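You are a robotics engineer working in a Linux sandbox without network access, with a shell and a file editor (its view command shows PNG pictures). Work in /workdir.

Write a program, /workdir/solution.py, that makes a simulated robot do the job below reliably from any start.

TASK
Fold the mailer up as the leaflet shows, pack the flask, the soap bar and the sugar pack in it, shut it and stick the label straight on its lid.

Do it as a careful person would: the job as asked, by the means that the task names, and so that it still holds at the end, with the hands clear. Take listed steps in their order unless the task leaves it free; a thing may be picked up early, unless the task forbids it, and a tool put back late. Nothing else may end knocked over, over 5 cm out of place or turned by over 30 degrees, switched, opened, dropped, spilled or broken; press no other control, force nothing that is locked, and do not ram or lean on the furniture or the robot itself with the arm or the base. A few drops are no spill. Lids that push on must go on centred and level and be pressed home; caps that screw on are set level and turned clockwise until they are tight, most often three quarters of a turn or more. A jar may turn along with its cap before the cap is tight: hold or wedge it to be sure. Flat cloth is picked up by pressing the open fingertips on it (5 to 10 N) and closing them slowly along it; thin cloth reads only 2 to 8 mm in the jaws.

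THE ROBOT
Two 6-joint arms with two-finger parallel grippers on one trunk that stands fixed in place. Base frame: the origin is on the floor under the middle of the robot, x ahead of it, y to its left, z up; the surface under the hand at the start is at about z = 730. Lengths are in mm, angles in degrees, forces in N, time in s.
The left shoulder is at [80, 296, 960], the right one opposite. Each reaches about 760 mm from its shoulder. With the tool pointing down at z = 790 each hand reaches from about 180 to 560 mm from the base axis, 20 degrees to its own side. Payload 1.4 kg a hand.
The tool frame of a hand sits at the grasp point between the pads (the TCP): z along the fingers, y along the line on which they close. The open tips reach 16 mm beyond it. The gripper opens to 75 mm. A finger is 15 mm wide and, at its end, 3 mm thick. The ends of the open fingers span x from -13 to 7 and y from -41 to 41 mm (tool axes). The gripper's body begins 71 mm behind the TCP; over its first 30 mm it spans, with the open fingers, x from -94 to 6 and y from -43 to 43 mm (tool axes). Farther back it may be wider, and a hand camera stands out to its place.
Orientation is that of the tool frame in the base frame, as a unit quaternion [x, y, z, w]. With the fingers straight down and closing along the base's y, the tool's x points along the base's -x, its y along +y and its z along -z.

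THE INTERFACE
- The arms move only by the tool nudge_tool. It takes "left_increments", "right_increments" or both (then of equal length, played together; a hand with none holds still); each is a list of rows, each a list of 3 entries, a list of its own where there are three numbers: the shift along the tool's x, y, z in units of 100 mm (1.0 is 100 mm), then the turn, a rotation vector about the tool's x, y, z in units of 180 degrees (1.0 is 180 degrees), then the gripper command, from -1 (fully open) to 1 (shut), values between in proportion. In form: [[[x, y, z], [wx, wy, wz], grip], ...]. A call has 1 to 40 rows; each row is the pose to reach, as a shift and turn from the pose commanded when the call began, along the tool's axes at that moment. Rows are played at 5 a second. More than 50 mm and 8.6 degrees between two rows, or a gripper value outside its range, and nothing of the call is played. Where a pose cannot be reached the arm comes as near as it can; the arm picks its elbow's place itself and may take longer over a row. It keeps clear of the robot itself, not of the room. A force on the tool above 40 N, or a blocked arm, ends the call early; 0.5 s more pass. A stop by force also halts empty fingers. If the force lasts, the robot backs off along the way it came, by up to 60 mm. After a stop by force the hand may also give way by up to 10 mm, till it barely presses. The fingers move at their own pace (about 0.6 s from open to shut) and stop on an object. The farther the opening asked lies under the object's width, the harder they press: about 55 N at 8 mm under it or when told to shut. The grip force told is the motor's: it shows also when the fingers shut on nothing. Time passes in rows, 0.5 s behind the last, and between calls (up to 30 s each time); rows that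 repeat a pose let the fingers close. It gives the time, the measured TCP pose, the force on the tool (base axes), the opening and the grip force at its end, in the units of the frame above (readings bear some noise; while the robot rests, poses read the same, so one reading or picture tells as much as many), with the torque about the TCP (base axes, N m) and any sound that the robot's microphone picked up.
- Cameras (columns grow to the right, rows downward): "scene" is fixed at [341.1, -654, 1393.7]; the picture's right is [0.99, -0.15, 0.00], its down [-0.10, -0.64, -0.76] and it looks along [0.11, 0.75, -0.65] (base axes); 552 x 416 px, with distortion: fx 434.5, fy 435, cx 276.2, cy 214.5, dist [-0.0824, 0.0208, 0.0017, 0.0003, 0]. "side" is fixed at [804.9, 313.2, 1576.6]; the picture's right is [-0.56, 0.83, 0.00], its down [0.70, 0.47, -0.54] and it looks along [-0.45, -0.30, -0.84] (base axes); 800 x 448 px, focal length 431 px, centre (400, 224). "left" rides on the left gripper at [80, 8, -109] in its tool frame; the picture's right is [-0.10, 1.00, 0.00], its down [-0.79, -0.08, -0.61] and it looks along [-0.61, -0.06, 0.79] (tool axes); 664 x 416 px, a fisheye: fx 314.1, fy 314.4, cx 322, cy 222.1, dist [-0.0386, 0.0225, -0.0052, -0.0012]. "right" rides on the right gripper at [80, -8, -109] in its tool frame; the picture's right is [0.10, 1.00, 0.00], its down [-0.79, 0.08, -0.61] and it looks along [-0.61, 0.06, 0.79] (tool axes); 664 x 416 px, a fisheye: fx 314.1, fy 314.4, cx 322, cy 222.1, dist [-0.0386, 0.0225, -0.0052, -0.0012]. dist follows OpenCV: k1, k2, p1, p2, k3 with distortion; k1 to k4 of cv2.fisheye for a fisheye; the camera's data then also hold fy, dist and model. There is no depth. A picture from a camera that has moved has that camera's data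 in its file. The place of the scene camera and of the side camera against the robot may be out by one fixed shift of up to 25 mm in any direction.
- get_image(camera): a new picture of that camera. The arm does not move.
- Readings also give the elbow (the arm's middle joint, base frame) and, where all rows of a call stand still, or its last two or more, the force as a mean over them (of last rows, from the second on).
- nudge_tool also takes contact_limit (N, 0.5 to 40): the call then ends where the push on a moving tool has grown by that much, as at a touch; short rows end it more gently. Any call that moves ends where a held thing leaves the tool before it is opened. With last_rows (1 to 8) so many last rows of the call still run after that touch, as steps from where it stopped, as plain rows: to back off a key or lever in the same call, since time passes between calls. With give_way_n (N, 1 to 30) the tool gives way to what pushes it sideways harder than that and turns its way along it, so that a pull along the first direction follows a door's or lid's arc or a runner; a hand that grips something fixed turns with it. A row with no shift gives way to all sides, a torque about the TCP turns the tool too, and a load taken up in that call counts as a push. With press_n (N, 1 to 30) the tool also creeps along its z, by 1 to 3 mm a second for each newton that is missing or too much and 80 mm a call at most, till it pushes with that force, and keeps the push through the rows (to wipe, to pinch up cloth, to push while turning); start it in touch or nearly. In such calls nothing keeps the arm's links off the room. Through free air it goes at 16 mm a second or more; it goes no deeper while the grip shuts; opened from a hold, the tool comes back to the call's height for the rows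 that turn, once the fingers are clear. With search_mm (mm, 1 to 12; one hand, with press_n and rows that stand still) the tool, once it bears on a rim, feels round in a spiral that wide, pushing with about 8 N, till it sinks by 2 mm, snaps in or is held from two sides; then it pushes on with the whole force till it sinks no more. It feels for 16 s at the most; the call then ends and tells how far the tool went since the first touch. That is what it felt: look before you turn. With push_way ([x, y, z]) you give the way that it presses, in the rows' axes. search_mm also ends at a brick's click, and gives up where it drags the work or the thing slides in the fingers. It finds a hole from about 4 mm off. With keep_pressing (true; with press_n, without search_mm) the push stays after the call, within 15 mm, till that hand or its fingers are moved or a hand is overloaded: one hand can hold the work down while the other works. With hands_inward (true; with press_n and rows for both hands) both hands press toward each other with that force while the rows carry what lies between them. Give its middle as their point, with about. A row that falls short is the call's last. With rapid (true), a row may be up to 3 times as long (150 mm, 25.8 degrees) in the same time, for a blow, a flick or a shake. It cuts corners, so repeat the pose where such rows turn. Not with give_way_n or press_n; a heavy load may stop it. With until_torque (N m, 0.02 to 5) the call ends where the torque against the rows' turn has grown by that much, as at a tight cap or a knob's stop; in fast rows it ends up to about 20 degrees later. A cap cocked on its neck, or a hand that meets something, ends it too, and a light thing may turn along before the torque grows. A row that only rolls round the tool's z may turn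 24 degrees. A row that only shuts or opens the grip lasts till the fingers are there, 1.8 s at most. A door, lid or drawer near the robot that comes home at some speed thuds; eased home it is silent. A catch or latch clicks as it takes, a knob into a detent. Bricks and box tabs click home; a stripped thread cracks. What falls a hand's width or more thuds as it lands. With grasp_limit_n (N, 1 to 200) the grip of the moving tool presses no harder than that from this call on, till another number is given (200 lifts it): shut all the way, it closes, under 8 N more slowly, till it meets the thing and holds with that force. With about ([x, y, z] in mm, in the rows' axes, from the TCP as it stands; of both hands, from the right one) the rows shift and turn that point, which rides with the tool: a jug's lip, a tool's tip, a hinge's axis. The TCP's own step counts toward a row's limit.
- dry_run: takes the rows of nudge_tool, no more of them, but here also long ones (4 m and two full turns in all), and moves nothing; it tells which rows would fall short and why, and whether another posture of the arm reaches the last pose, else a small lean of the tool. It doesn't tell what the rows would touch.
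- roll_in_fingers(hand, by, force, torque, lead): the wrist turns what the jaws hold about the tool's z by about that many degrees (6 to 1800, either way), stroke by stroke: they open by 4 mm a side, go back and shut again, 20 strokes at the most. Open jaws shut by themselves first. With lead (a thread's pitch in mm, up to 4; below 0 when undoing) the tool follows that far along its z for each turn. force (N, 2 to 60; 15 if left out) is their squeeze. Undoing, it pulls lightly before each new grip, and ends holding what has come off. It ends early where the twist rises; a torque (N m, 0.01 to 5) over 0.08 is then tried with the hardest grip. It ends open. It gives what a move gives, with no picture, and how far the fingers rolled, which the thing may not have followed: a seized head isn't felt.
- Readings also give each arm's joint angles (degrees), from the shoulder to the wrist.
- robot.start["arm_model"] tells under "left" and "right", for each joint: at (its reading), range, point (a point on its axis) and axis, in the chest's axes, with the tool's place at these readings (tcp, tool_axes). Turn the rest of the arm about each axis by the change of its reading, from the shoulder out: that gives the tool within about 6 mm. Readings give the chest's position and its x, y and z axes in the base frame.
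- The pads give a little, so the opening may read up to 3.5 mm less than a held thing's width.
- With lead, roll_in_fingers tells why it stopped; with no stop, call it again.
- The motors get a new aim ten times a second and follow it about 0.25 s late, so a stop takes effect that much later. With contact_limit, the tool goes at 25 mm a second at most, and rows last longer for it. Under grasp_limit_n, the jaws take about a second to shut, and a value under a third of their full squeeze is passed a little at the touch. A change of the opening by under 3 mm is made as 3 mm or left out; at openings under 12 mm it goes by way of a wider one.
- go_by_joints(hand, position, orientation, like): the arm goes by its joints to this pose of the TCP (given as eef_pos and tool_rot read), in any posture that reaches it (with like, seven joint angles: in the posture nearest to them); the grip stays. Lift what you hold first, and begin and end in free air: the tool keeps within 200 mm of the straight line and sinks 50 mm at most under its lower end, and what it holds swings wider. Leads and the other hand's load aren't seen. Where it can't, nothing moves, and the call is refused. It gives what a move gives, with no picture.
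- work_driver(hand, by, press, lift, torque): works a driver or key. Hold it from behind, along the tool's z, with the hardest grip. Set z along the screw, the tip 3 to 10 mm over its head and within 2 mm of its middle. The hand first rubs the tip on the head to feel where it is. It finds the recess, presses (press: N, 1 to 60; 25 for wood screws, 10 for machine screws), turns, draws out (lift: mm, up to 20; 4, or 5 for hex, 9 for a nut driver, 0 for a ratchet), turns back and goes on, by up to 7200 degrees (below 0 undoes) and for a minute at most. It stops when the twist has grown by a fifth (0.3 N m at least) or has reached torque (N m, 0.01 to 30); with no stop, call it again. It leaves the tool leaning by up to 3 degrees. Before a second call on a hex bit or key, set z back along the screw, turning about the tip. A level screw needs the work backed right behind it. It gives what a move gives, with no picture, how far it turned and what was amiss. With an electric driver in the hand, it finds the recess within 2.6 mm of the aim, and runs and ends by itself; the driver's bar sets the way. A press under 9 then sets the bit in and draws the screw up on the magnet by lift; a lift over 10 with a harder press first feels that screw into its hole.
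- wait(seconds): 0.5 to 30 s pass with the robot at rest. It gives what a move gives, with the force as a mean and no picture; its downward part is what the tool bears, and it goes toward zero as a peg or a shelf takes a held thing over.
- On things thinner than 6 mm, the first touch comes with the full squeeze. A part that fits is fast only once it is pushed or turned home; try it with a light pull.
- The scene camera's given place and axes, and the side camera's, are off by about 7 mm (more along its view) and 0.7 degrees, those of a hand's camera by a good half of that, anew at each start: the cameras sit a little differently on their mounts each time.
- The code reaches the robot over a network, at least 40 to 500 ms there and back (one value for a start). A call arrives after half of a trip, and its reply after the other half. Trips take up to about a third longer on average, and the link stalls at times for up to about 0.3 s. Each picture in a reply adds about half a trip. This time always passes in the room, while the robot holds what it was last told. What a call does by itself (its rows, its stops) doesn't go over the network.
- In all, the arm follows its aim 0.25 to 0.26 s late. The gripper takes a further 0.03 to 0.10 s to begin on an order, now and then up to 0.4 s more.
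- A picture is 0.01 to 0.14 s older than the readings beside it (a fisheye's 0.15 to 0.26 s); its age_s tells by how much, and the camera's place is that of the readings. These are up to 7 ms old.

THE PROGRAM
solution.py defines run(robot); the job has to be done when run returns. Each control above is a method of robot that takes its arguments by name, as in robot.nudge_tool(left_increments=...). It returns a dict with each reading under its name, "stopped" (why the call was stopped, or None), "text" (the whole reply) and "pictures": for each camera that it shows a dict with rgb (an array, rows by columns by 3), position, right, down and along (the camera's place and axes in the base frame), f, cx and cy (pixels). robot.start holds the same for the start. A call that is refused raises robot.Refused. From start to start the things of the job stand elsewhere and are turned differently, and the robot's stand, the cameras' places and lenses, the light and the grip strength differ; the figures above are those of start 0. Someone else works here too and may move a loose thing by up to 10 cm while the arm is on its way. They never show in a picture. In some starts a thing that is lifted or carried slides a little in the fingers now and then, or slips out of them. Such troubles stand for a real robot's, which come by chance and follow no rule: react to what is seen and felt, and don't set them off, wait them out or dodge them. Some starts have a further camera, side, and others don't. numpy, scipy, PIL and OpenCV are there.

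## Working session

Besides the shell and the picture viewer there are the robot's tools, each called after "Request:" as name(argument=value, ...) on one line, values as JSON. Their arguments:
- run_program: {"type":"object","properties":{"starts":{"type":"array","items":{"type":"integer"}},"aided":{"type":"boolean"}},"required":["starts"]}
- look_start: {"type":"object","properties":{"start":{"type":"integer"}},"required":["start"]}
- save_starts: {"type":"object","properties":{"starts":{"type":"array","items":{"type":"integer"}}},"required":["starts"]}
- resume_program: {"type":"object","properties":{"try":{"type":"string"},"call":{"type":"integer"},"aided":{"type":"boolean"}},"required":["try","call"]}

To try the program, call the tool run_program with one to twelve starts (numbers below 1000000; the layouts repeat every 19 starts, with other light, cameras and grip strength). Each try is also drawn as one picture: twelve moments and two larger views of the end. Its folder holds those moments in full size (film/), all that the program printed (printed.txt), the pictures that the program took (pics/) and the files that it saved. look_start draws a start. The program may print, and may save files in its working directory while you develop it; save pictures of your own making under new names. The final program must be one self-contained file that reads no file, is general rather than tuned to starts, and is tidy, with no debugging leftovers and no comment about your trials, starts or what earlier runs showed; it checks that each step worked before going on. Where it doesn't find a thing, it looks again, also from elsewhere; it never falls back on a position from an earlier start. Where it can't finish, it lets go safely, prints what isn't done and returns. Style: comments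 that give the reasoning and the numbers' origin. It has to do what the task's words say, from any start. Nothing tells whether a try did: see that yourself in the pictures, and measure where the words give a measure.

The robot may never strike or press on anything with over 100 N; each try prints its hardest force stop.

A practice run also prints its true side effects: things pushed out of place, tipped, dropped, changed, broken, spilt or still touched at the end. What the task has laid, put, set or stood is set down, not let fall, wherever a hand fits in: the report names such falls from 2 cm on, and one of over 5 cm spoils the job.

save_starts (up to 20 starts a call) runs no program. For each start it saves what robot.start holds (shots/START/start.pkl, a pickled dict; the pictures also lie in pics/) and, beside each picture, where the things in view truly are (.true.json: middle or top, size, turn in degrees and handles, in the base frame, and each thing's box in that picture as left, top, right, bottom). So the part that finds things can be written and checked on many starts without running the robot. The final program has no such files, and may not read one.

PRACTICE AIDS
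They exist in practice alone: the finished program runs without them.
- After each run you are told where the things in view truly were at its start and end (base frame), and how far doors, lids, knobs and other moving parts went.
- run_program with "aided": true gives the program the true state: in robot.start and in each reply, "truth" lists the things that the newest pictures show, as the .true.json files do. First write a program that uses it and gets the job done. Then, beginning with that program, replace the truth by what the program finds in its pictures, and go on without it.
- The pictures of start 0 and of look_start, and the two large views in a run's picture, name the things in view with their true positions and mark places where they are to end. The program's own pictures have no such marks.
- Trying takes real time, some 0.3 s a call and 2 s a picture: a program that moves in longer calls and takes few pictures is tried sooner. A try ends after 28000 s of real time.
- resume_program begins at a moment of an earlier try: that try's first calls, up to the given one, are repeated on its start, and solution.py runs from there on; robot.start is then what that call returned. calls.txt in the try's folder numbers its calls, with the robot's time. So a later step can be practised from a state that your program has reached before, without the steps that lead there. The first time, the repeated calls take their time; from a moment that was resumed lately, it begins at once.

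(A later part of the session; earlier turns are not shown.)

```bash
cd /workdir && cat src/base.py src/cam.py src/model.py src/arm.py src/shape.py
```

```text
import numpy as np
import cv2
from scipy.ndimage import gaussian_filter1d
from scipy.optimize import least_squares
from scipy.spatial import cKDTree
from scipy.spatial.distance import cdist
from scipy.spatial.transform import Rotation

HANDS = ('left', 'right')
TABLE = 730.0
TIP = np.array([0, 0, 16.0])           # between the fingers' ends, in the tool frame
DOWN = np.diag([-1.0, 1.0, -1.0])      # tool pointing down, camera towards the robot


class Failure(Exception):
    """A step could not be done or did not hold."""


# ---------------------------------------------------------------- geometry

def from_rotvec(w):
    return cv2.Rodrigues(np.asarray(w, float))[0]


def rotvec(R):
    return Rotation.from_matrix(R).as_rotvec()


def rot(axis, deg):
    return from_rotvec(np.eye(3)['xyz'.index(axis)] * np.radians(deg))


def pose(p=(0, 0, 0), R=None):
    T = np.eye(4)
    T[:3, 3] = p
    if R is not None:
        T[:3, :3] = R
    return T


def twist(v):
    """A small pose from a shift (mm) and a rotation vector (degrees)."""
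    return pose(v[:3], from_rotvec(np.radians(v[3:])))


def untwist(T):
    return np.r_[T[:3, 3], np.degrees(rotvec(T[:3, :3]))]


def turn_about(point, axis, deg):
    R = from_rotvec(np.asarray(axis, float) * np.radians(deg))
    return pose(point - R @ point, R)


def inv(T):
    return pose(-T[:3, :3].T @ T[:3, 3], T[:3, :3].T)


def apply(T, pts):
    return np.asarray(pts, float) @ T[:3, :3].T + T[:3, 3]


def unit(v):
    v = np.asarray(v, float)
    return v / (np.linalg.norm(v, axis=-1, keepdims=True) + 1e-12)


def between(A, B, t):
    R = A[:3, :3] @ from_rotvec(t * rotvec(A[:3, :3].T @ B[:3, :3]))
    return pose(A[:3, 3] + t * (B[:3, 3] - A[:3, 3]), R)


def gap(A, B):
    """Distance (mm) and angle (degrees) between two poses."""
    cosine = (np.trace(A[:3, :3].T @ B[:3, :3]) - 1) / 2
    return np.linalg.norm(A[:3, 3] - B[:3, 3]), np.degrees(np.arccos(np.clip(cosine, -1, 1)))


def wrap(deg):
    return (deg + 180) % 360 - 180


class Picture:
    """One camera picture with its lens; T is the camera's pose (x right, y down, z along)."""

    def __init__(self, data, T=None):
        self.rgb = np.ascontiguousarray(data['rgb'])
        self.f = np.array([data['f'], data.get('fy', data['f'])], float)
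        self.c = np.array([data['cx'], data['cy']], float)
        self.model = data.get('model', 'pinhole')
        self.dist = np.array(data.get('dist', np.zeros(5)), float)
        axes = np.array([data['right'], data['down'], data['along']], float).T
        self.given = pose(data['position'], Rotation.from_matrix(axes).as_matrix())
        self.T = self.given if T is None else T
        self.size = np.array(self.rgb.shape[1::-1])

    def pixels(self, pts):
        """Pixels of points given in the camera's frame, and which of them fall in the picture."""
        x, y, z = np.moveaxis(pts, -1, 0)
        k = self.dist
        if self.model == 'fisheye':
            r = np.hypot(x, y) + 1e-9
            t = np.arctan2(r, z)
            ok = t < 1.08
            t2 = np.minimum(t, 1.5) ** 2
            s = t * (1 + t2 * (k[0] + t2 * (k[1] + t2 * (k[2] + t2 * k[3])))) / r
            uv = np.stack([x * s, y * s], -1)
        else:
            ok = z > 10
            x, y = x / np.maximum(z, 10), y / np.maximum(z, 10)
            r2 = np.minimum(x * x + y * y, 1.5)
            s = 1 + r2 * (k[0] + r2 * (k[1] + r2 * k[4]))
            uv = np.stack([x * s + 2 * k[2] * x * y + k[3] * (r2 + 2 * x * x),
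                           y * s + k[2] * (r2 + 2 * y * y) + 2 * k[3] * x * y], -1)
        uv = uv * self.f + self.c
        return uv, ok & np.all((uv >= 0) & (uv <= self.size - 1), -1)

    def project(self, pts, T=None):
        return self.pixels(apply(inv(self.T if T is None else T), pts))

    def rays(self, uv):
        """Unit rays, in the camera's frame, through these pixels."""
        d = (np.asarray(uv, float) - self.c) / self.f
        k = self.dist
        if self.model == 'fisheye':
            r = np.linalg.norm(d, axis=-1) + 1e-9
            t = r.copy()
            for _ in range(6):
                t2 = t * t
                t = r / (1 + t2 * (k[0] + t2 * (k[1] + t2 * (k[2] + t2 * k[3]))))
            return np.concatenate([d * (np.sin(t) / r)[..., None], np.cos(t)[..., None]], -1)
        p = np.concatenate([d, np.ones(d.shape[:-1] + (1,))], -1)
        for _ in range(6):
            p[..., :2] -= ((self.pixels(p * 100)[0] - self.c) / self.f - d)
        return p / np.linalg.norm(p, axis=-1, keepdims=True)

    def on_plane(self, uv, z):
        """Where the rays through these pixels meet the level plane at height z."""
        d = self.rays(uv) @ self.T[:3, :3].T
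        return self.T[:3, 3] + d * ((z - self.T[2, 3]) / np.minimum(d[..., 2:], -1e-3))

    def sample(self, pts, image=None):
        """The picture's colours at a grid of base-frame points, and which of them it shows."""
        uv, ok = self.project(pts)
        uv = uv.astype(np.float32)
        return cv2.remap(self.rgb if image is None else image, uv[..., 0], uv[..., 1], cv2.INTER_LINEAR), ok


# ---------------------------------------------------------------- the mailer
# Mailer frame: origin under the middle of the floor panel, X to the right, Y to the back, Z up.
# Outlines are those of the flat blank in mm, measured in rectified close-up pictures.

CARD = 3.0


class Panel:
    """A rigid piece of the blank, hinged to its parent along a crease."""

    def __init__(self, parent, at, out, outline):
        self.parent = parent
        self.out = np.array([*out, 0.0])                 # from the crease into the panel
        self.at = self.out * at + [0, 0, CARD / 2]       # a point on the crease
        self.axis = np.cross(self.out, [0, 0, 1.0])      # a positive turn raises the panel
        self.outline = np.array(outline, float)
        if cv2.contourArea(self.outline.astype(np.float32), True) < 0:
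            self.outline = self.outline[::-1]


def make_panels():
    def across(half):
        return half + [(-x, y) for x, y in half[::-1]]

    def along(half):
        return half + [(x, -y) for x, y in half[::-1]]

    panels = {
        'floor': Panel(None, 0, (0, 1), across([(103.3, -59), (103.3, 59)])),
        'front': Panel('floor', 59, (0, -1), across([(101.5, -59), (101.5, -123), (11, -123), (7.8, -115.2), (1, -112)])),
        'back': Panel('floor', 59, (0, 1), across([(101.5, 59), (101.5, 122.3)])),
        'lid': Panel('back', 122, (0, 1), across([(94, 122.3), (94, 239)])),
        'tuck': Panel('lid', 237.3, (0, 1), across([(89, 239), (89, 277), (86.3, 287), (79, 294.3), (69, 297)])),
    }
    ear = [(101.5, 62.8), (152.5, 62.8), (156.5, 66.7), (156.5, 105), (131.5, 119), (101.5, 120.8)]
    wing = [(94, 126), (100, 126.5), (112, 131.5), (130, 148.5), (147.8, 174.5), (147.8, 213.2), (94, 232.5)]
    for side, s in (('left', -1), ('right', 1)):
        for name, parent, at, outline in (
                ('front ear', 'front', 99.9, [(x, -y) for x, y in ear]),
                ('back ear', 'back', 99.9, ear),
                ('wing', 'lid', 92.1, wing),
                ('outer', 'floor', 103.3, along([(103.3, 61), (167.5, 61)])),
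                ('top', side + ' outer', 166.3, along([(167.5, 57), (174, 56.8)])),
                ('inner', side + ' top', 173.1, along([(174, 56.8), (236.8, 53.8)]))):
            panels[side + ' ' + name] = Panel(parent, at, (s, 0), [(s * x, y) for x, y in outline])
    return panels


PANELS = make_panels()
CREASES = list(PANELS)[1:]
SLOTS = [[(sx * x, sy * y) for x, y in ((95.8, 18.8), (95.8, 43.7), (100.3, 43.7), (100.3, 18.8))]
         for sx in (-1, 1) for sy in (-1, 1)]


def panel_poses(M, angles):
    """Where each panel's flat outline has got to, for the mailer's pose and its crease angles."""
    poses = {'floor': M}
    for name in CREASES:
        p = PANELS[name]
        poses[name] = poses[p.parent] @ turn_about(p.at, p.axis, angles.get(name, 0.0))
    return poses


def inside(polygon, pts):
    """Even-odd test of many points against one polygon."""
    x, y = pts[..., 0], pts[..., 1]
    result = np.zeros(x.shape, bool)
    for (x0, y0), (x1, y1) in zip(polygon, np.roll(polygon, -1, 0)):
        if y0 != y1:
            result ^= ((y0 > y) != (y1 > y)) & (x < x0 + (y - y0) * (x1 - x0) / (y1 - y0))
    return result


def make_edges(step=4.0):
    """Points along all panel borders: panel number, place, outward normal."""
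    rows = []
    for k, (name, panel) in enumerate(PANELS.items()):
        loops = [panel.outline]
        if name == 'floor':
            loops += [Panel(None, 0, (0, 1), slot).outline[::-1] for slot in SLOTS]
        for loop in loops:
            for a, b in zip(loop, np.roll(loop, -1, 0)):
                length = np.linalg.norm(b - a)
                d = (b - a) / length
                if length > 4:
                    n = max(int(length / step), 1)
                    rows += [[k, *(a + (b - a) * (i + 0.5) / n), d[1], -d[0]] for i in range(n)]
    rows = np.array(rows)
    return rows[:, 0].astype(int), rows[:, 1:3], rows[:, 3:5]


EDGE_PANEL, EDGE_AT, EDGE_OUT = make_edges()


def first_hit(poses, eye, pts):
    """For rays from the eye through pts: how far off the nearest panel is met, and which (-1: none)."""
    rays = unit(pts - eye)
    best = np.full(len(pts), np.inf)
    which = np.full(len(pts), -1)
    for k, (name, panel) in enumerate(PANELS.items()):
        T = poses[name]
        e = (eye - T[:3, 3]) @ T[:3, :3]
        d = rays @ T[:3, :3]
        t = ((CARD if e[2] > CARD / 2 else 0) - e[2]) / np.where(np.abs(d[:, 2]) < 1e-9, 1e-9, d[:, 2])
        at = e[:2] + d[:, :2] * t[:, None]
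        hit = (t > 0) & (t < best) & inside(panel.outline, at)
        if name == 'floor':
            hit &= ~inside(SLOTS[-1], np.abs(at))
        best[hit], which[hit] = t[hit], k
    return best, which


# ---------------------------------------------------------------- the arms

# What lies between a motor reading and the true pose of hand and camera: name, number of values,
# their spread. The task gives "some millimetres and mostly 2 to 6 degrees" for their sum.
ARM_ERRORS = (('zero', 6, (1.5, 1.5, 1.5, 3, 3, 3)),     # joint zeros, degrees
              ('gain', 6, 0.7),                          # degrees per radian of travel
              ('sag', 6, (0.01, 0.05, 0.1, 0.6, 0.6, 0.01)),   # degrees per N m of gravity
              ('play', 6, 0.07),                         # degrees behind the motor, beyond 0.1
              ('foot', 6, (6, 6, 4, 0.8, 0.8, 0.01)),    # the arm's mount on the trunk
              ('links', 4, 1.2),                         # mm
              ('mount', 6, (3, 3, 4, 0.4, 0.4, 0.4)))    # the camera on the hand
STIFFNESS = np.array([80, 80, 80, 10, 10, 10])            # N m per radian, from force against lag
STRAIGHT = np.array([0, 0, 90, 0, 90, 0.0])               # upper arm upright, the rest pointing ahead
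ARM_SPREAD = np.concatenate([np.broadcast_to(s, n) for _, n, s in ARM_ERRORS])
ARM_SPLIT = np.cumsum([n for _, n, _ in ARM_ERRORS])[:-1]


class Arm:
    """Kinematics of one arm, and what it was last told and last read."""
    USED = [0, 1, 3, 4, 5, 6]       # the model's third joint is a dummy

    def __init__(self, start, hand):
        self.hand = hand
        model = start['arm_model'][hand]
        chest = np.array(start['chest position'], float)
        self.at = np.array(model['at'])[self.USED]
        self.range = np.array(model['range'])[self.USED]
        self.point = np.array(model['point'])[self.USED] + chest
        self.axis = unit(np.array(model['axis'])[self.USED])
        self.home = pose(model['tcp'] + chest, Rotation.from_matrix(np.array(model['tool_axes']).T).as_matrix())
        self.lens = inv(self.home) @ Picture(start['pictures'][hand]).given
        self.errors = np.zeros(len(ARM_SPREAD))
        self.q = self.at.copy()             # motor readings
        self.told = self.at.copy()          # the command, as joint angles
        self.goal = self.at.copy()          # where the last move was meant to end
        self.way = np.zeros(6)              # which way each joint last ran
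        # How far each joint stays behind its command, running backwards and forwards (degrees).
        self.lag = np.array([[0.45, 1.55, 1.05, 0.75, 0.78, 0.7], [0.45, 1.25, 0.75, 0.75, 0.78, 0.7]])
        self.opening = self.width = 75.0
        self.squeeze = 0.0
        self.push = np.zeros(6)             # the part of the command that only makes force
        self.straight = self.chain(STRAIGHT)

    def chain(self, q):
        T = np.eye(4)
        points, axes = np.empty((6, 3)), np.empty((6, 3))
        for j in range(6):
            points[j] = T[:3, :3] @ self.point[j] + T[:3, 3]
            axes[j] = T[:3, :3] @ self.axis[j]
            T = T @ turn_about(self.point[j], self.axis[j], q[j] - self.at[j])
        return T @ self.home, points, axes

    def read_pose(self, q):
        """The pose that the robot itself reckons for these joint angles."""
        return self.chain(q)[0]

    def true_pose(self, q=None, way=None, errors=None):
        q = self.q if q is None else q
        way = self.way if way is None else way
        zero, gain, sag, play, foot, links, _ = np.split(self.errors if errors is None else errors, ARM_SPLIT)
        T, p, a = self.chain(q)
        # Rough link weights (N) are enough: they only shape the sag, whose size is fitted.
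        weights = np.array([0, 12, 10, 4.5, 4, 7.5])
        centres = np.array([p[0], (p[1] + p[2]) / 2, (p[2] + p[3]) / 2, p[4], p[5], apply(T, [-38, 0, -100])])
        arms = (np.cumsum((weights[:, None] * centres)[::-1], 0)[::-1] - np.cumsum(weights[::-1])[::-1, None] * p) / 1000
        torque = arms[:, 0] * a[:, 1] - arms[:, 1] * a[:, 0]
        T, p, a = self.chain(q + zero + gain * np.radians(q - self.at) + sag * torque - (0.1 + play) * way)
        T[:3, 3] += links[:3] @ unit(p[2:5] - p[1:4]) + links[3] * a[1]
        return pose(p[0]) @ twist(foot) @ pose(-p[0]) @ T

    def camera(self, q=None, way=None, errors=None):
        errors = self.errors if errors is None else errors
        return self.true_pose(q, way, errors) @ self.lens @ twist(errors[-6:])

    def give(self, q, force, point):
        """How far the command has to lie beyond q (degrees) for this point of the tool to exert this force."""
        T, p, a = self.chain(q)
        return np.degrees(np.cross(a, apply(T, point) - p) @ force / 1000 / STIFFNESS)

    def inverse(self, T):
        """Joint angles of the faultless arm for pose T, in closed form: a turning base, three
        parallel joints, and two wrist joints whose axes cross."""
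        T0, p, a = self.straight
        wrist = np.array([p[4, 0], p[4, 1], p[5, 2]])
        w = apply(T, apply(inv(T0), wrist)) - p[0]
        bearing = np.degrees(np.arctan2(w[1], w[0]))
        R = rot('z', -bearing) @ T[:3, :3] @ T0[:3, :3].T
        dip, swing = np.arctan2(-R[2, 0], R[0, 0]), np.arcsin(np.clip(R[1, 0], -1, 1))
        roll = np.arctan2(-R[1, 2], R[1, 1])
        # In the arm's plane, as complex numbers: forwards is real, upwards imaginary.
        upper, fore, last = [complex(d[0], d[2]) for d in (p[2] - p[1], p[3] - p[2], wrist - p[3])]
        to = complex(np.hypot(w[0], w[1]) - (p[1, 0] - p[0, 0]), w[2] - (p[1, 2] - p[0, 2])) - last * np.exp(-1j * dip)
        cosine = (abs(to) ** 2 - abs(upper) ** 2 - abs(fore) ** 2) / (2 * abs(upper * fore))
        bend = np.arccos(np.clip(cosine, -1, 1)) - 3 * max(cosine - 1, 0)
        elbow = bend - np.angle(upper / fore)
        shoulder = np.angle((upper + fore * np.exp(-1j * elbow)) / to)
        q = np.degrees([np.radians(bearing) * a[0, 2], shoulder, elbow, dip - shoulder - elbow, swing * a[4, 2], roll * a[5, 0]])
        return wrap(q) + STRAIGHT

    def solve(self, T, rounds=3):
        """Motor angles that truly give pose T; they may lie beyond the joints' ranges."""
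        wanted = self.inverse(T)
        q = wanted - self.errors[:6]
        for _ in range(rounds if self.leeway(q) > -10 else 0):
            q = q + wrap(wanted - self.inverse(self.true_pose(q, 0)))
        return q

    def leeway(self, q):
        """Degrees to the nearest joint limit, less the friction lead; the elbow is straight at 14."""
        return min((q - self.range[:, 0]).min() - 2, (self.range[:, 1] - q).min() - 2, q[2] - 24)

    def take_reading(self, reply):
        q = np.array(reply[self.hand + '_joint angles'], float)[self.USED]
        self.way = np.clip(self.way + (q - self.q) / 0.15, -1, 1)
        self.q = q
        self.width = reply[self.hand + '_grip_width']
        self.squeeze = reply[self.hand + '_grip_force']
        self.force = np.array(reply[self.hand + '_force'], float)


# ---------------------------------------------------------------- the room that an arm takes

def lattice(corners, step):
    """Points all over the skin of the solid whose eight corners are given, as a 2 x 2 x 2 array."""
    corners = np.reshape(corners, (2, 2, 2, 3)).astype(float)
    counts = [int(np.linalg.norm(np.diff(corners, axis=k), axis=-1).max() / step) + 2 for k in range(3)]
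    u, v, w = [np.c_[1 - t, t] for t in (np.linspace(0, 1, n) for n in counts)]
    points = np.einsum('ai,bj,ck,ijkd->abcd', u, v, w, corners)
    skin = np.ones(counts, bool)
    skin[1:-1, 1:-1, 1:-1] = False
    return points[skin]


def slab(a, b, step):
    """The solid between two rectangles, each given as z, x from, x to, y from, y to."""
    return lattice([[x, y, z] for z, x0, x1, y0, y1 in (a, b) for x in (x0, x1) for y in (y0, y1)], step)


def finger(step):
    """One finger with its pad at y = 0 (tool axes); measured in the hands' pictures of each other."""
    sections = ((16, -6, 6, 0, 2.5), (-2, -20, 6, 0, 5.5), (-36, -55, 7, 0, 19), (-55, -90, 7, 0, 27))
    return np.vstack([slab(a, b, step * k) for a, b, k in zip(sections, sections[1:], (1, 1.6, 2.2))])


def both(points, opening):
    return np.vstack([(points + [0, opening / 2, 0]) * [1, side, 1] for side in (-1, 1)])


FINGER, ROUGH_FINGER = finger(2.5), finger(9)
PALM = slab((-60, -94, 6, -40, 40), (-85, -94, 6, -43, 43), 18)
PLATFORM = 168, 900         # the robot keeps its arms ahead of or above these, for its own stand
GUARD = 35                  # and it keeps them this far apart


def rod(a, b, radius):
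    n = int(np.linalg.norm(np.subtract(a, b)) / max(radius * 0.7, 8)) + 2
    return np.linspace([*a, radius], [*b, radius], n)


def balls(arm, q, opening):
    """The arm as balls (x, y, z, radius), fingers first, where its motors read it to be."""
    tool, p, axes = arm.chain(q)
    eye = arm.lens[:3, 3]
    hand = np.vstack([np.pad(np.vstack([both(ROUGH_FINGER, opening), PALM]), ((0, 0), (0, 1))),
                      rod([-44, 0, -100], [-44, 0, -170], 30), rod([-20, 0, -125], eye + [0, 0, -14], 6),
                      rod(eye + [5, 0, -7], eye + [8, 0, -11], 16)])
    hand[:, :3] = apply(tool, hand[:, :3])
    wrist = apply(tool, [-44, 0, -166])
    along = unit(p[3] - p[2])
    knuckle = p[2] + 55 * along + 50 * np.cross(along, axes[2])       # the forearm is cranked upwards
    return np.vstack([hand, rod(wrist, p[4] + unit(p[4] - wrist) * 8, 42), rod(p[4], p[3], 34),
                      rod(p[3], knuckle, 38), rod(knuckle, p[2], 42)])


def placed(arm, q, opening, T=None):
    """The arm's balls where the motors read them, and where they truly are."""
    read = balls(arm, q, opening)
    T = arm.true_pose(q, 0) if T is None else T
    return read, np.c_[apply(T @ inv(arm.read_pose(q)), read[:, :3]), read[:, 3]]


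def distance(a, b):
    """The least gap between two sets of balls."""
    return (cdist(a[:, :3], b[:, :3]) - a[:, 3:] - b[:, 3]).min()


class Block:
    """Something that stands on the table: its pose (middle of its underside) and size."""

    def __init__(self, T, size):
        self.T, self.size = T, np.array(size, float)

    def distance(self, points):
        beyond = np.abs(apply(inv(self.T), points) - [0, 0, self.size[2] / 2]) - self.size / 2
        return np.linalg.norm(np.maximum(beyond, 0), axis=-1) + np.minimum(beyond.max(-1), 0)


def make_grids(step=9):
    grids = {}
    for k, (name, panel) in enumerate(PANELS.items()):
        low, high = panel.outline.min(0), panel.outline.max(0)
        grid = np.mgrid[low[0] + 2:high[0]:step, low[1] + 2:high[1]:step].reshape(2, -1).T
        grid = np.vstack([grid[inside(panel.outline, grid)], EDGE_AT[EDGE_PANEL == k]])
        grids[name] = np.c_[grid, np.full(len(grid), CARD / 2)]
    return grids


GRIDS = make_grids()


def card_points(M, angles, names=PANELS):
    poses = panel_poses(M, angles)
    return np.vstack([apply(poses[name], GRIDS[name]) for name in names])
```

```bash
cd /workdir && cat src/bot.py src/fold.py
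```

```text
# ---------------------------------------------------------------- moving

class Stopped(Failure):
    """The robot ended a move early."""


def other(hand):
    return HANDS[hand == 'left']


class Bot:
    """Moves the hands along true poses, making up for the arms' errors, softness and friction."""

    def __init__(self, robot):
        self.robot = robot
        self.arms = {hand: Arm(robot.start, hand) for hand in HANDS}
        self.tracker = Tracker(self.arms)
        self.things = {}            # name: Block
        self.read(robot.start)

    def read(self, reply):
        self.reply = reply
        for arm in self.arms.values():
            arm.take_reading(reply)

    def anchor(self, hand, T):
        """Go to a pose by the joints: after this the robot's command is known exactly."""
        arm = self.arms[hand]
        q = arm.solve(T)
        told = arm.read_pose(q)
        self.robot.go_by_joints(hand=hand, position=told[:3, 3].tolist(),
                                orientation=Rotation.from_matrix(told[:3, :3]).as_quat().tolist())
        arm.told = arm.goal = q
        self.read(self.robot.wait(seconds=0.5))

    def picture(self, name, data=None):
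        picture = Picture(data or self.robot.get_image(camera=name)['pictures'][name])
        if name in HANDS:
            picture.q, picture.way = self.arms[name].q, self.arms[name].way
        picture.T = self.tracker.camera(name, picture)[0]
        return picture

    def look(self, name, moved=0, changed=None):
        """Take a picture and bring the mailer's state up to date. It may have moved by about so many mm,
        and these creases are now expected at these angles."""
        picture = self.picture(name)
        self.tracker.loosen(moved, changed or {})
        return self.tracker.observe(name, picture)

    def send(self, hand, commands, openings, **options):
        """Play rows of commanded joint angles, split where they pass the robot's 50 mm and 8.6 degrees."""
        arm = self.arms[hand]
        table = np.c_[[arm.told, *commands], [arm.opening, *openings]]
        poses = [arm.read_pose(row[:6]) for row in table]
        parts = [int(np.divide(gap(A, B), (45, 7.5)).max()) + 1 for A, B in zip(poses, poses[1:])]
        at = np.concatenate([i + np.arange(1, n + 1) / n for i, n in enumerate(parts)])
        table = np.array([np.interp(at, np.arange(len(table)), column) for column in table.T]).T
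        for first in range(0, len(table), 40):
            back, rows = inv(arm.read_pose(arm.told)), []
            for row in table[first:first + 40]:
                arm.told, arm.opening = row[:6], float(row[6])
                step = untwist(back @ arm.read_pose(arm.told))
                rows.append([(step[:3] / 100).tolist(), (step[3:] / 180).tolist(), 1 - arm.opening / 37.5])
            self.read(self.robot.nudge_tool(**{hand + '_increments': rows}, **options))
            if self.reply['stopped'] or 'out of reach' in self.reply['text']:
                arm.told = arm.goal = arm.q         # the robot now holds the pose that it has got to
                arm.push = np.zeros(6)
                raise Stopped(f'the {hand} hand was stopped: {self.reply["stopped"]}')

    def follow(self, hand, joints, openings, push=None, point=TIP, hold=2, **options):
        """Run through these joint angles, each command ahead by the joint's friction lag. The joints are
        springs, so a push (N, at this point of the tool) is made by commanding them further still."""
        arm = self.arms[hand]
        commands, reached = [], arm.q
        for k, q in enumerate(joints):
            way = np.clip((q - reached) / 0.15, -1, 1)
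            reached = np.where(np.abs(way) == 1, q, reached)
            share = min((k + 1) / min(len(joints), 4), 1)
            wanted = np.zeros(6) if push is None else arm.give(q, np.asarray(push, float), point)
            command = q + way * np.where(way > 0, arm.lag[1], arm.lag[0]) + (1 - share) * arm.push + share * wanted
            commands.append(np.clip(command, arm.range[:, 0] + 0.5, arm.range[:, 1] - 0.5))
        arm.goal, arm.push = joints[-1], wanted
        self.send(hand, commands + commands[-1:] * hold, list(openings) + list(openings[-1:]) * hold, **options)

    def go(self, hand, *path, opening=None, speed=20, **options):
        """Lead the hand through these poses in straight lines; speed is in mm per row (5 rows a second).
        The opening is one value, set at once, or a list with a value for each pose."""
        arm = self.arms[hand]
        path = [arm.true_pose(arm.goal, 0), *path]
        opening = arm.opening if opening is None else opening
        stops = [opening] * len(path) if np.isscalar(opening) else [arm.opening, *opening]
        joints, openings = [], []
        for A, B, a, b in zip(path, path[1:], stops, stops[1:]):
            length, angle = gap(A, B)
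            count = int(max(length / speed, abs(b - a) / speed, angle / min(5, speed / 2))) + 1
            if len(path) == 2 and (arm.push.any() or options.get('push') is not None):
                count = max(count, 4)
            for t in np.arange(1, count + 1) / count:
                joints.append(arm.solve(between(A, B, t)))
                openings.append(a + t * (b - a))
        worst = min(joints, key=arm.leeway)
        if arm.leeway(worst) < -2:
            raise Failure(f'the {hand} hand cannot reach that far (joints {worst.round()})')
        self.follow(hand, joints, openings, **options)

    def creep(self, hand, T, back):
        """Come to a pose in two equal legs from `back` away; the first shows how far each joint trails here."""
        arm = self.arms[hand]
        self.go(hand, pose(back) @ T, hold=0)
        before = arm.goal
        self.go(hand, pose(np.divide(back, 2)) @ T, speed=6)
        for j in np.flatnonzero(np.abs(arm.goal - before) > 0.4):
            forward = arm.goal[j] > before[j]
            arm.lag[int(forward), j] = np.clip((arm.told[j] - arm.q[j]) * (1 if forward else -1), 0.2, 2)
        self.go(hand, T, speed=6)

    # ------------------------------------------------------------ keeping clear

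    def posture(self, hand, T=None, opening=None):
        """An arm's balls as it stands, or as it would stand with its hand at T."""
        arm = self.arms[hand]
        if T is not None:
            return placed(arm, arm.solve(T, 0), opening, T)
        return balls(arm, arm.told, arm.opening), placed(arm, arm.goal, arm.opening)[1]

    def spare(self, body, beside=None, card=None, touching=False, but=()):
        """The room (mm) that an arm has beyond what it needs: from the robot's stand, the table, the things
        on it, the other arm (beside) and the card (a k-d tree). Touching lets the fingers off the last and the table."""
        read, true = body
        free = true[2 * len(ROUGH_FINGER):] if touching else true
        room = [np.maximum(read[:, 0] - PLATFORM[0], read[:, 2] - PLATFORM[1]) - read[:, 3], free[:, 2] - free[:, 3] - TABLE - 8]
        room += [thing.distance(true[:, :3]) - true[:, 3] - 8 for name, thing in self.things.items() if name not in but]
        if beside is not None:
            room += [distance(read, beside[0]) - GUARD, distance(true, beside[1]) - 15]
        if card is not None:
            room.append(card.query(free[:, :3], distance_upper_bound=120)[0] - free[:, 3] - (4 if touching else 12))
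        return min(np.min(r) for r in room)

    def card(self, angles=None, M=None):
        return cKDTree(card_points(self.tracker.M if M is None else M, {**self.tracker.angles, **(angles or {})}))

    def travel(self, hand, T, opening=None, but=(), speed=30):
        """Go to T through free air, by the joints, round whatever is in the way."""
        arm = self.arms[hand]
        opening = arm.opening if opening is None else opening
        start, end = arm.goal, arm.solve(T)
        if arm.leeway(end) < -2:
            raise Failure(f'the {hand} hand cannot reach that far (joints {end.round()})')
        beside, card, wide = self.posture(other(hand)), self.card(), max(opening, arm.opening)

        def spare(q):
            return self.spare(placed(arm, q, wide), beside, card, but=but)

        def steps(a, b, size):
            return np.linspace(a, b, int(np.abs((b - a) * (8, 8, 7, 5, 4, 2.5)).max() / size) + 2)[1:]

        def raised(q, by):
            return arm.solve(pose([0, 0, by]) @ arm.true_pose(q, 0))

        def routes():
            yield []
            for by in (40, 90, 150):
                yield from ([raised(start, by)], [raised(end, by)], [raised(start, by), raised(end, by)])
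            chance = np.random.default_rng(0)
            for k in range(400):
                ways = [raised(q, chance.uniform(0, 120)) + chance.normal(0, 5 + k / 20, 6) for q in (start, end)]
                yield ways if k % 2 else [sum(ways) / 2]

        needed = min(0, spare(start), spare(end)) - 2
        for ways in routes():
            stops = [start, *ways, end]
            if all(arm.leeway(q) > 0 for q in ways) and all(
                    spare(q) > needed for a, b in zip(stops, stops[1:]) for q in steps(a, b, 15)):
                joints = np.vstack([steps(a, b, speed) for a, b in zip(stops, stops[1:])])
                return self.follow(hand, list(joints), [opening] * len(joints))
        raise Failure(f'the {hand} hand finds no free way')

    def park(self, hand):
        T = pose([310, 380 if hand == 'left' else -380, 970], DOWN)
        if gap(T, self.arms[hand].true_pose())[0] > 30:
            self.travel(hand, T)


# ---------------------------------------------------------------- folding

UP = np.array([0, 0, 1.0])
SIDES = {'left': -1, 'right': 1}        # the sign of the mailer's X


def cos(deg):
    return np.cos(np.radians(deg))


def sin(deg):
    return np.sin(np.radians(deg))


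def upright(bearing, pitch=0.0, lean=0.0):
    """A hand's orientation in the mailer's frame. Its camera side points to this bearing (0 is X) and is
    lowered by pitch; lean then tips the whole hand about that bearing, to the right as seen along it."""
    return rot('z', bearing) @ rot('x', lean) @ rot('y', pitch) @ np.diag([1.0, -1.0, -1.0])


def sprung(peak):
    """The angle at which a crease comes to rest after it has been folded this far (measured on this card)."""
    return max(0.58 * (peak - 11), 0)


class Folder(Bot):
    """The steps that fold the blank."""

    def at(self, p, R, point=TIP):
        """The hand's pose with this point of the tool at p; p and R are in the mailer's frame."""
        return self.tracker.M @ pose(p, R) @ pose(-np.asarray(point, float))

    def against(self, name, angles, spot, R):
        """The pose in which the shut fingers just touch a panel's outer face, their tips at this spot of it."""
        P = panel_poses(self.tracker.M, {**self.tracker.angles, **angles})[name]
        T = pose(apply(P, [*spot, 0]), self.tracker.M[:3, :3] @ R) @ pose(-TIP)
        points = apply(inv(P) @ T, both(FINGER, 0))
        return pose(-points[inside(PANELS[name].outline, points), 2].max() * P[:3, 2]) @ T

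    def rate(self, hand, keys, beside=None, cards=None):
        """How well a hand fits these poses and openings: 1 with room to spare, below 0 not at all."""
        arm, worst = self.arms[hand], 1.0
        for T, _ in keys:
            worst = min(worst, (arm.leeway(arm.solve(T, 0)) - 1.5) / 10)
        if worst > -0.5:
            for (T, opening), card in zip(keys, cards or [None] * len(keys)):
                worst = min(worst, self.spare(self.posture(hand, T, opening), beside, card, touching=True) / 15)
        return worst

    def choose(self, options, rating, what):
        """The first of the options that is about as good as the best."""
        scores = []
        for option in options:
            scores.append(rating(*option))
            if scores[-1] > 0.8:
                break
        if max(scores) < -0.25:
            raise Failure(f'no hand can get at {what}')
        return options[int(np.argmax(scores))]

    # ------------------------------------------------------------ one hand folds a panel that lies on the table

    def prise_pose(self, name, along, way, pitch, behind, tilt, opening, height=2):
        """The inner fingertip on the parent panel, `behind` the crease, with the hand tilted about it."""
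        panel = PANELS[name]
        R = upright(np.degrees(np.arctan2(*way * panel.axis[1::-1])), pitch, way * tilt)
        tip = [5 if pitch else 0, -np.sign(R[:, 1] @ panel.out) * opening / 2, 16]
        return self.at(panel.at * [1, 1, 0] - behind * panel.out + along * panel.axis + height * UP, R, tip), tip

    def prise_plan(self, name, peak, tilt):
        """Where the inner finger stands, and the steps of one pass: tilt, jaw opening there, opening asked."""
        panel, rest = PANELS[name], max(self.tracker.angles[name], 0)
        length = ((panel.outline - panel.at[:2]) @ panel.out[:2]).max()
        # The jaws open 75 mm; 5 mm are left beside the edge. The panel stops where its edge meets the inner pad.
        behind = max(min(70 - length * cos(rest), length * cos(180 - peak + tilt) / cos(tilt) + 3), 7)
        peak = min(peak, 180 + tilt - np.degrees(np.arccos(behind * cos(tilt) / length)))
        shut = (CARD + behind * sin(peak)) / sin(180 - peak + tilt)
        edge, high = behind + length * cos(rest), length * sin(rest)
        # Under about 36 degrees to the jaws' line the edge sticks to the pad and is lifted by the tilt alone;
        # beyond that it slides up the pad as the jaws close.
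        if rest > 36:
            steps = [(0, min(edge, behind + 14), 0), (tilt, shut, 0)]
        else:
            rise = min(high + behind * sin(tilt), length)
            slant = np.degrees(np.arcsin(rise / length))
            steps = [(0 if rest > 8 else -3, edge, 18), (tilt, behind * cos(tilt) + length * cos(slant) - 2, 14)]
            if slant > 38 and peak > tilt + slant:
                steps.append((tilt, shut, 0))
            else:
                peak = tilt + slant
        return behind, steps, peak

    def prise_options(self, name):
        middle = (PANELS[name].outline @ PANELS[name].axis[:2]).mean()
        alongs = {'front': (55, -55, 85, -85, 28, -28), 'left inner': (0, 12, -12), 'right inner': (0, 12, -12)}
        return [(hand, along, way, pitch, tilt) for tilt, pitch in ((45, 30), (38, 30), (38, 15), (30, 30), (30, 15), (30, 0))
                for along in alongs.get(name, [np.sign(middle) * 86]) for hand in HANDS for way in (1, -1)]

    def rate_prise(self, name, peak, hand, along, way, pitch, tilt):
        behind, steps, _ = self.prise_plan(name, peak, tilt)
        keys = [(self.prise_pose(name, along, way, pitch, behind, a, w, z)[0], w)
                for a, w, z in ((0, 75, 2), (*steps[-1][:2], 2), (0, 75, 75))]
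        return self.rate(hand, keys) - (45 - tilt) / 100

    def prise(self, name, peak):
        """One pass: press the parent panel with one fingertip and bring the panel up with the other finger."""
        hand, along, way, pitch, tilt = self.choose(
            self.prise_options(name), lambda *option: self.rate_prise(name, peak, *option), f'the {name} panel')
        behind, steps, peak = self.prise_plan(name, peak, tilt)

        def place(*state):
            return self.prise_pose(name, along, way, pitch, behind, *state)

        self.park(other(hand))
        self.travel(hand, place(0, 75, 80)[0], 75)
        self.look(hand)
        T, tip = place(steps[0][0], 75)
        self.creep(hand, T, 36 * UP)
        press = -12 * UP
        self.go(hand, T, push=press, point=tip)
        for k, (angle, width, squeeze) in enumerate(steps):
            T, tip = place(angle, width)
            self.go(hand, T, opening=[width - squeeze], push=press, point=tip, grasp_limit_n=14,
                    speed=10 if squeeze and k else 5, hold=1 if squeeze and k else 5)
        T, tip = place(tilt / 2, 75)
        self.go(hand, place(tilt, max(width, 50))[0], T, opening=[max(width, 50), 75], push=press / 2, point=tip, speed=8, hold=0)
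        self.go(hand, place(10, 75, 10)[0], place(0, 75, 80)[0])
        self.look(hand, moved=8, changed={name: sprung(peak)})

    def fold_flat(self, name, least, peak):
        """Fold a panel, pass by pass, till it stays at the least angle or more."""
        for _ in range(9):
            if self.tracker.angles[name] >= least:
                return
            self.prise(name, peak)
        raise Failure(f'the {name} panel does not stay up')

    # ------------------------------------------------------------ one hand holds the blank down, the other folds

    def hold_options(self, hand):
        s = SIDES[hand]
        return [((s * x, y), upright(bearing, pitch, s * lean)) for x, y in ((45, 0), (70, 0), (20, 0), (45, -20), (70, 20))
                for bearing, pitch, lean in ((-90 + s * 90, 30, 0), (-90 + s * 45, 30, 0), (-90 + s * 45, 20, -20), (-90, 20, -30))]

    def hold_pose(self, spot, R, height=2):
        """The lower of the two fingertips on this spot of the floor."""
        tips = np.array([[5, -15, 16], [5, 15, 16]])
        tip = tips[np.argmin(tips @ R[2])]
        return self.at([*spot, height], R, tip), tip

    def with_holder(self, holder, rating, options, what):
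        """Choose a hold and a way to work that leave each other room. Returns the hold and the option."""
        arm, card, bodies = self.arms[holder], self.card(), {}
        holds = self.hold_options(holder)
        for k, hold in enumerate(holds):
            T, tip = self.hold_pose(*hold)
            score = self.rate(holder, [(T, 30), (pose(70 * UP) @ T, 30)], cards=[card, card])
            if score > -0.25:
                q = arm.solve(T, 0)
                bodies[k] = score, (balls(arm, q + arm.give(q, -13 * UP, tip), 30), placed(arm, q, 30, T)[1])
        k, option = self.choose([(k, option) for option in options for k in bodies],
                                lambda k, option: min(bodies[k][0], rating(bodies[k][1], *option)), what)
        return holds[k], option

    def hold(self, hand, spot, R):
        self.travel(hand, self.hold_pose(spot, R, 80)[0], 30)
        T, tip = self.hold_pose(spot, R)
        self.go(hand, pose(12 * UP) @ T, hold=0)
        self.go(hand, T, speed=5)
        self.go(hand, T, push=-13 * UP, point=tip)

    def lift_off(self, hand, by=80):
        T = self.arms[hand].true_pose(self.arms[hand].goal, 0)
        self.go(hand, T, hold=0)
        self.go(hand, pose(by * UP) @ T)

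    def fold_front_ear(self, side):
        """The wall stands; the shut fingers sweep its ear round to 155 degrees, from where it springs back to 84."""
        name, s = side + ' front ear', SIDES[side]

        def path(bearing, pitch):
            R = upright(-90 + s * bearing, pitch)
            return [self.against(name, {name: angle}, (s * 138, -100), R) for angle in (-25, 0, 25, 50, 75, 100, 120, 140, 155)]

        def rating(beside, *option):
            poses = path(*option)
            return self.rate(side, [(T, 0) for T in poses[::2] + [pose(45 * UP) @ poses[0]]], beside)

        hold, option = self.with_holder(other(side), rating, [(b, p) for p in (0, 15) for b in (45, 20, 70, 0, -30)], f'the {name}')
        self.park(side)
        self.hold(other(side), *hold)
        self.travel(side, pose(45 * UP) @ path(*option)[0], 0)
        self.look(side, moved=3)
        poses = path(*option)
        self.go(side, poses[0], hold=0)
        self.go(side, *poses[1:], speed=8, hold=4)
        self.go(side, *poses[-2:2:-1], pose(50 * UP) @ poses[2], speed=12)
        self.look(side, moved=3, changed={name: sprung(155)})
        self.park(side)
        self.lift_off(other(side))

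    def raise_back(self):
        """The right hand takes the standing right back ear and swings the back wall up by it. It keeps the ear
        pressed on the floor, and so holds the wall upright and the blank in place."""
        name = 'right back ear'

        def path(first, last):
            poses = []
            for angle in np.linspace(0, 92, 7):
                P = panel_poses(np.eye(4), {name: 90, 'back': angle})[name]
                poses.append(self.at(apply(P, [138, 84, CARD / 2]), upright(-90, first + (last - first) * angle / 92), [0, 0, 8]))
            return poses

        def rating(beside, *option):
            poses = path(*option)
            return self.rate('right', [(T, 20) for T in (poses[0], poses[3], poses[-1])], beside,
                             [None, None, self.card({'back': 90})])

        hold, option = self.with_holder('left', rating, [(a, b) for b in (35, 38, 32) for a in (0, 15, 28)], 'the back wall')
        self.park('right')
        self.hold('left', *hold)
        self.travel('right', pose(60 * UP) @ path(*option)[0], 50)
        self.look('right', moved=3)
        poses = path(*option)
        self.creep('right', poses[0], 40 * UP)
        self.go('right', poses[0], opening=[0], grasp_limit_n=10, speed=8, hold=4)
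        self.go('right', *poses[1:], speed=6)
        self.go('right', poses[-1], push=-8 * UP, grasp_limit_n=45, hold=4)
        self.lift_off('left')
        self.look('left', moved=3, changed={'back': 91, name: 90})

    # ------------------------------------------------------------ rolling a side

    # The two fingertips' way, as distance from the box's middle and height: the leading one lifts the side
    # and then folds the inner wall over and down, the other keeps the outer wall upright. The last number
    # is the hand's angle over the table while the jaws are shut.
    ROLL = (((250, 30), None), ((244, 4), None), ((231, 2), None), ((222, 12), None), ((205, 25), None), ((175, 45), None),
            ((140, 70), (160, 42)), ((105, 85), (135, 42)), ((76, 88), (108, 40)), ((62, 68), (106, 32)),
            ((70, 42), (106, 30)), ((86, 31), (106, 29)), ((95, 28), (105, 28)))

    def roll_path(self, side, slope, pitch, Y):
        s, poses, openings = SIDES[side], [], []
        for lead, trail in self.ROLL:
            across = np.subtract(trail or lead, lead)
            angle = np.degrees(np.arctan2(across[0], -across[1])) if trail else slope
            middle = lead + across / 2
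            poses.append(self.at([s * middle[0], Y, middle[1]], upright(-90, pitch if trail else pitch / 2, -s * (90 - angle))))
            openings.append(float(np.linalg.norm(across)))
        return poses, openings

    def roll(self, side):
        def rating(*option):
            keys = list(zip(*self.roll_path(side, *option)))
            return self.rate(side, [keys[k] for k in (1, 5, 8, 10, 12)], self.posture(other(side)), [None] * 3 + [self.card()] * 2)

        option = self.choose([(slope, pitch, Y) for slope in (38, 48, 58) for pitch, Y in ((30, -5), (20, -20), (35, 5))],
                             rating, f'the {side} side')
        self.travel(side, pose(30 * UP) @ self.roll_path(side, *option)[0][0], 0)
        self.look(side, moved=3)
        poses, openings = self.roll_path(side, *option)
        self.creep(side, poses[1], 30 * UP)
        for T, opening in zip(poses[2:], openings[2:]):
            self.go(side, T, opening=[opening], speed=6, grasp_limit_n=30)
```

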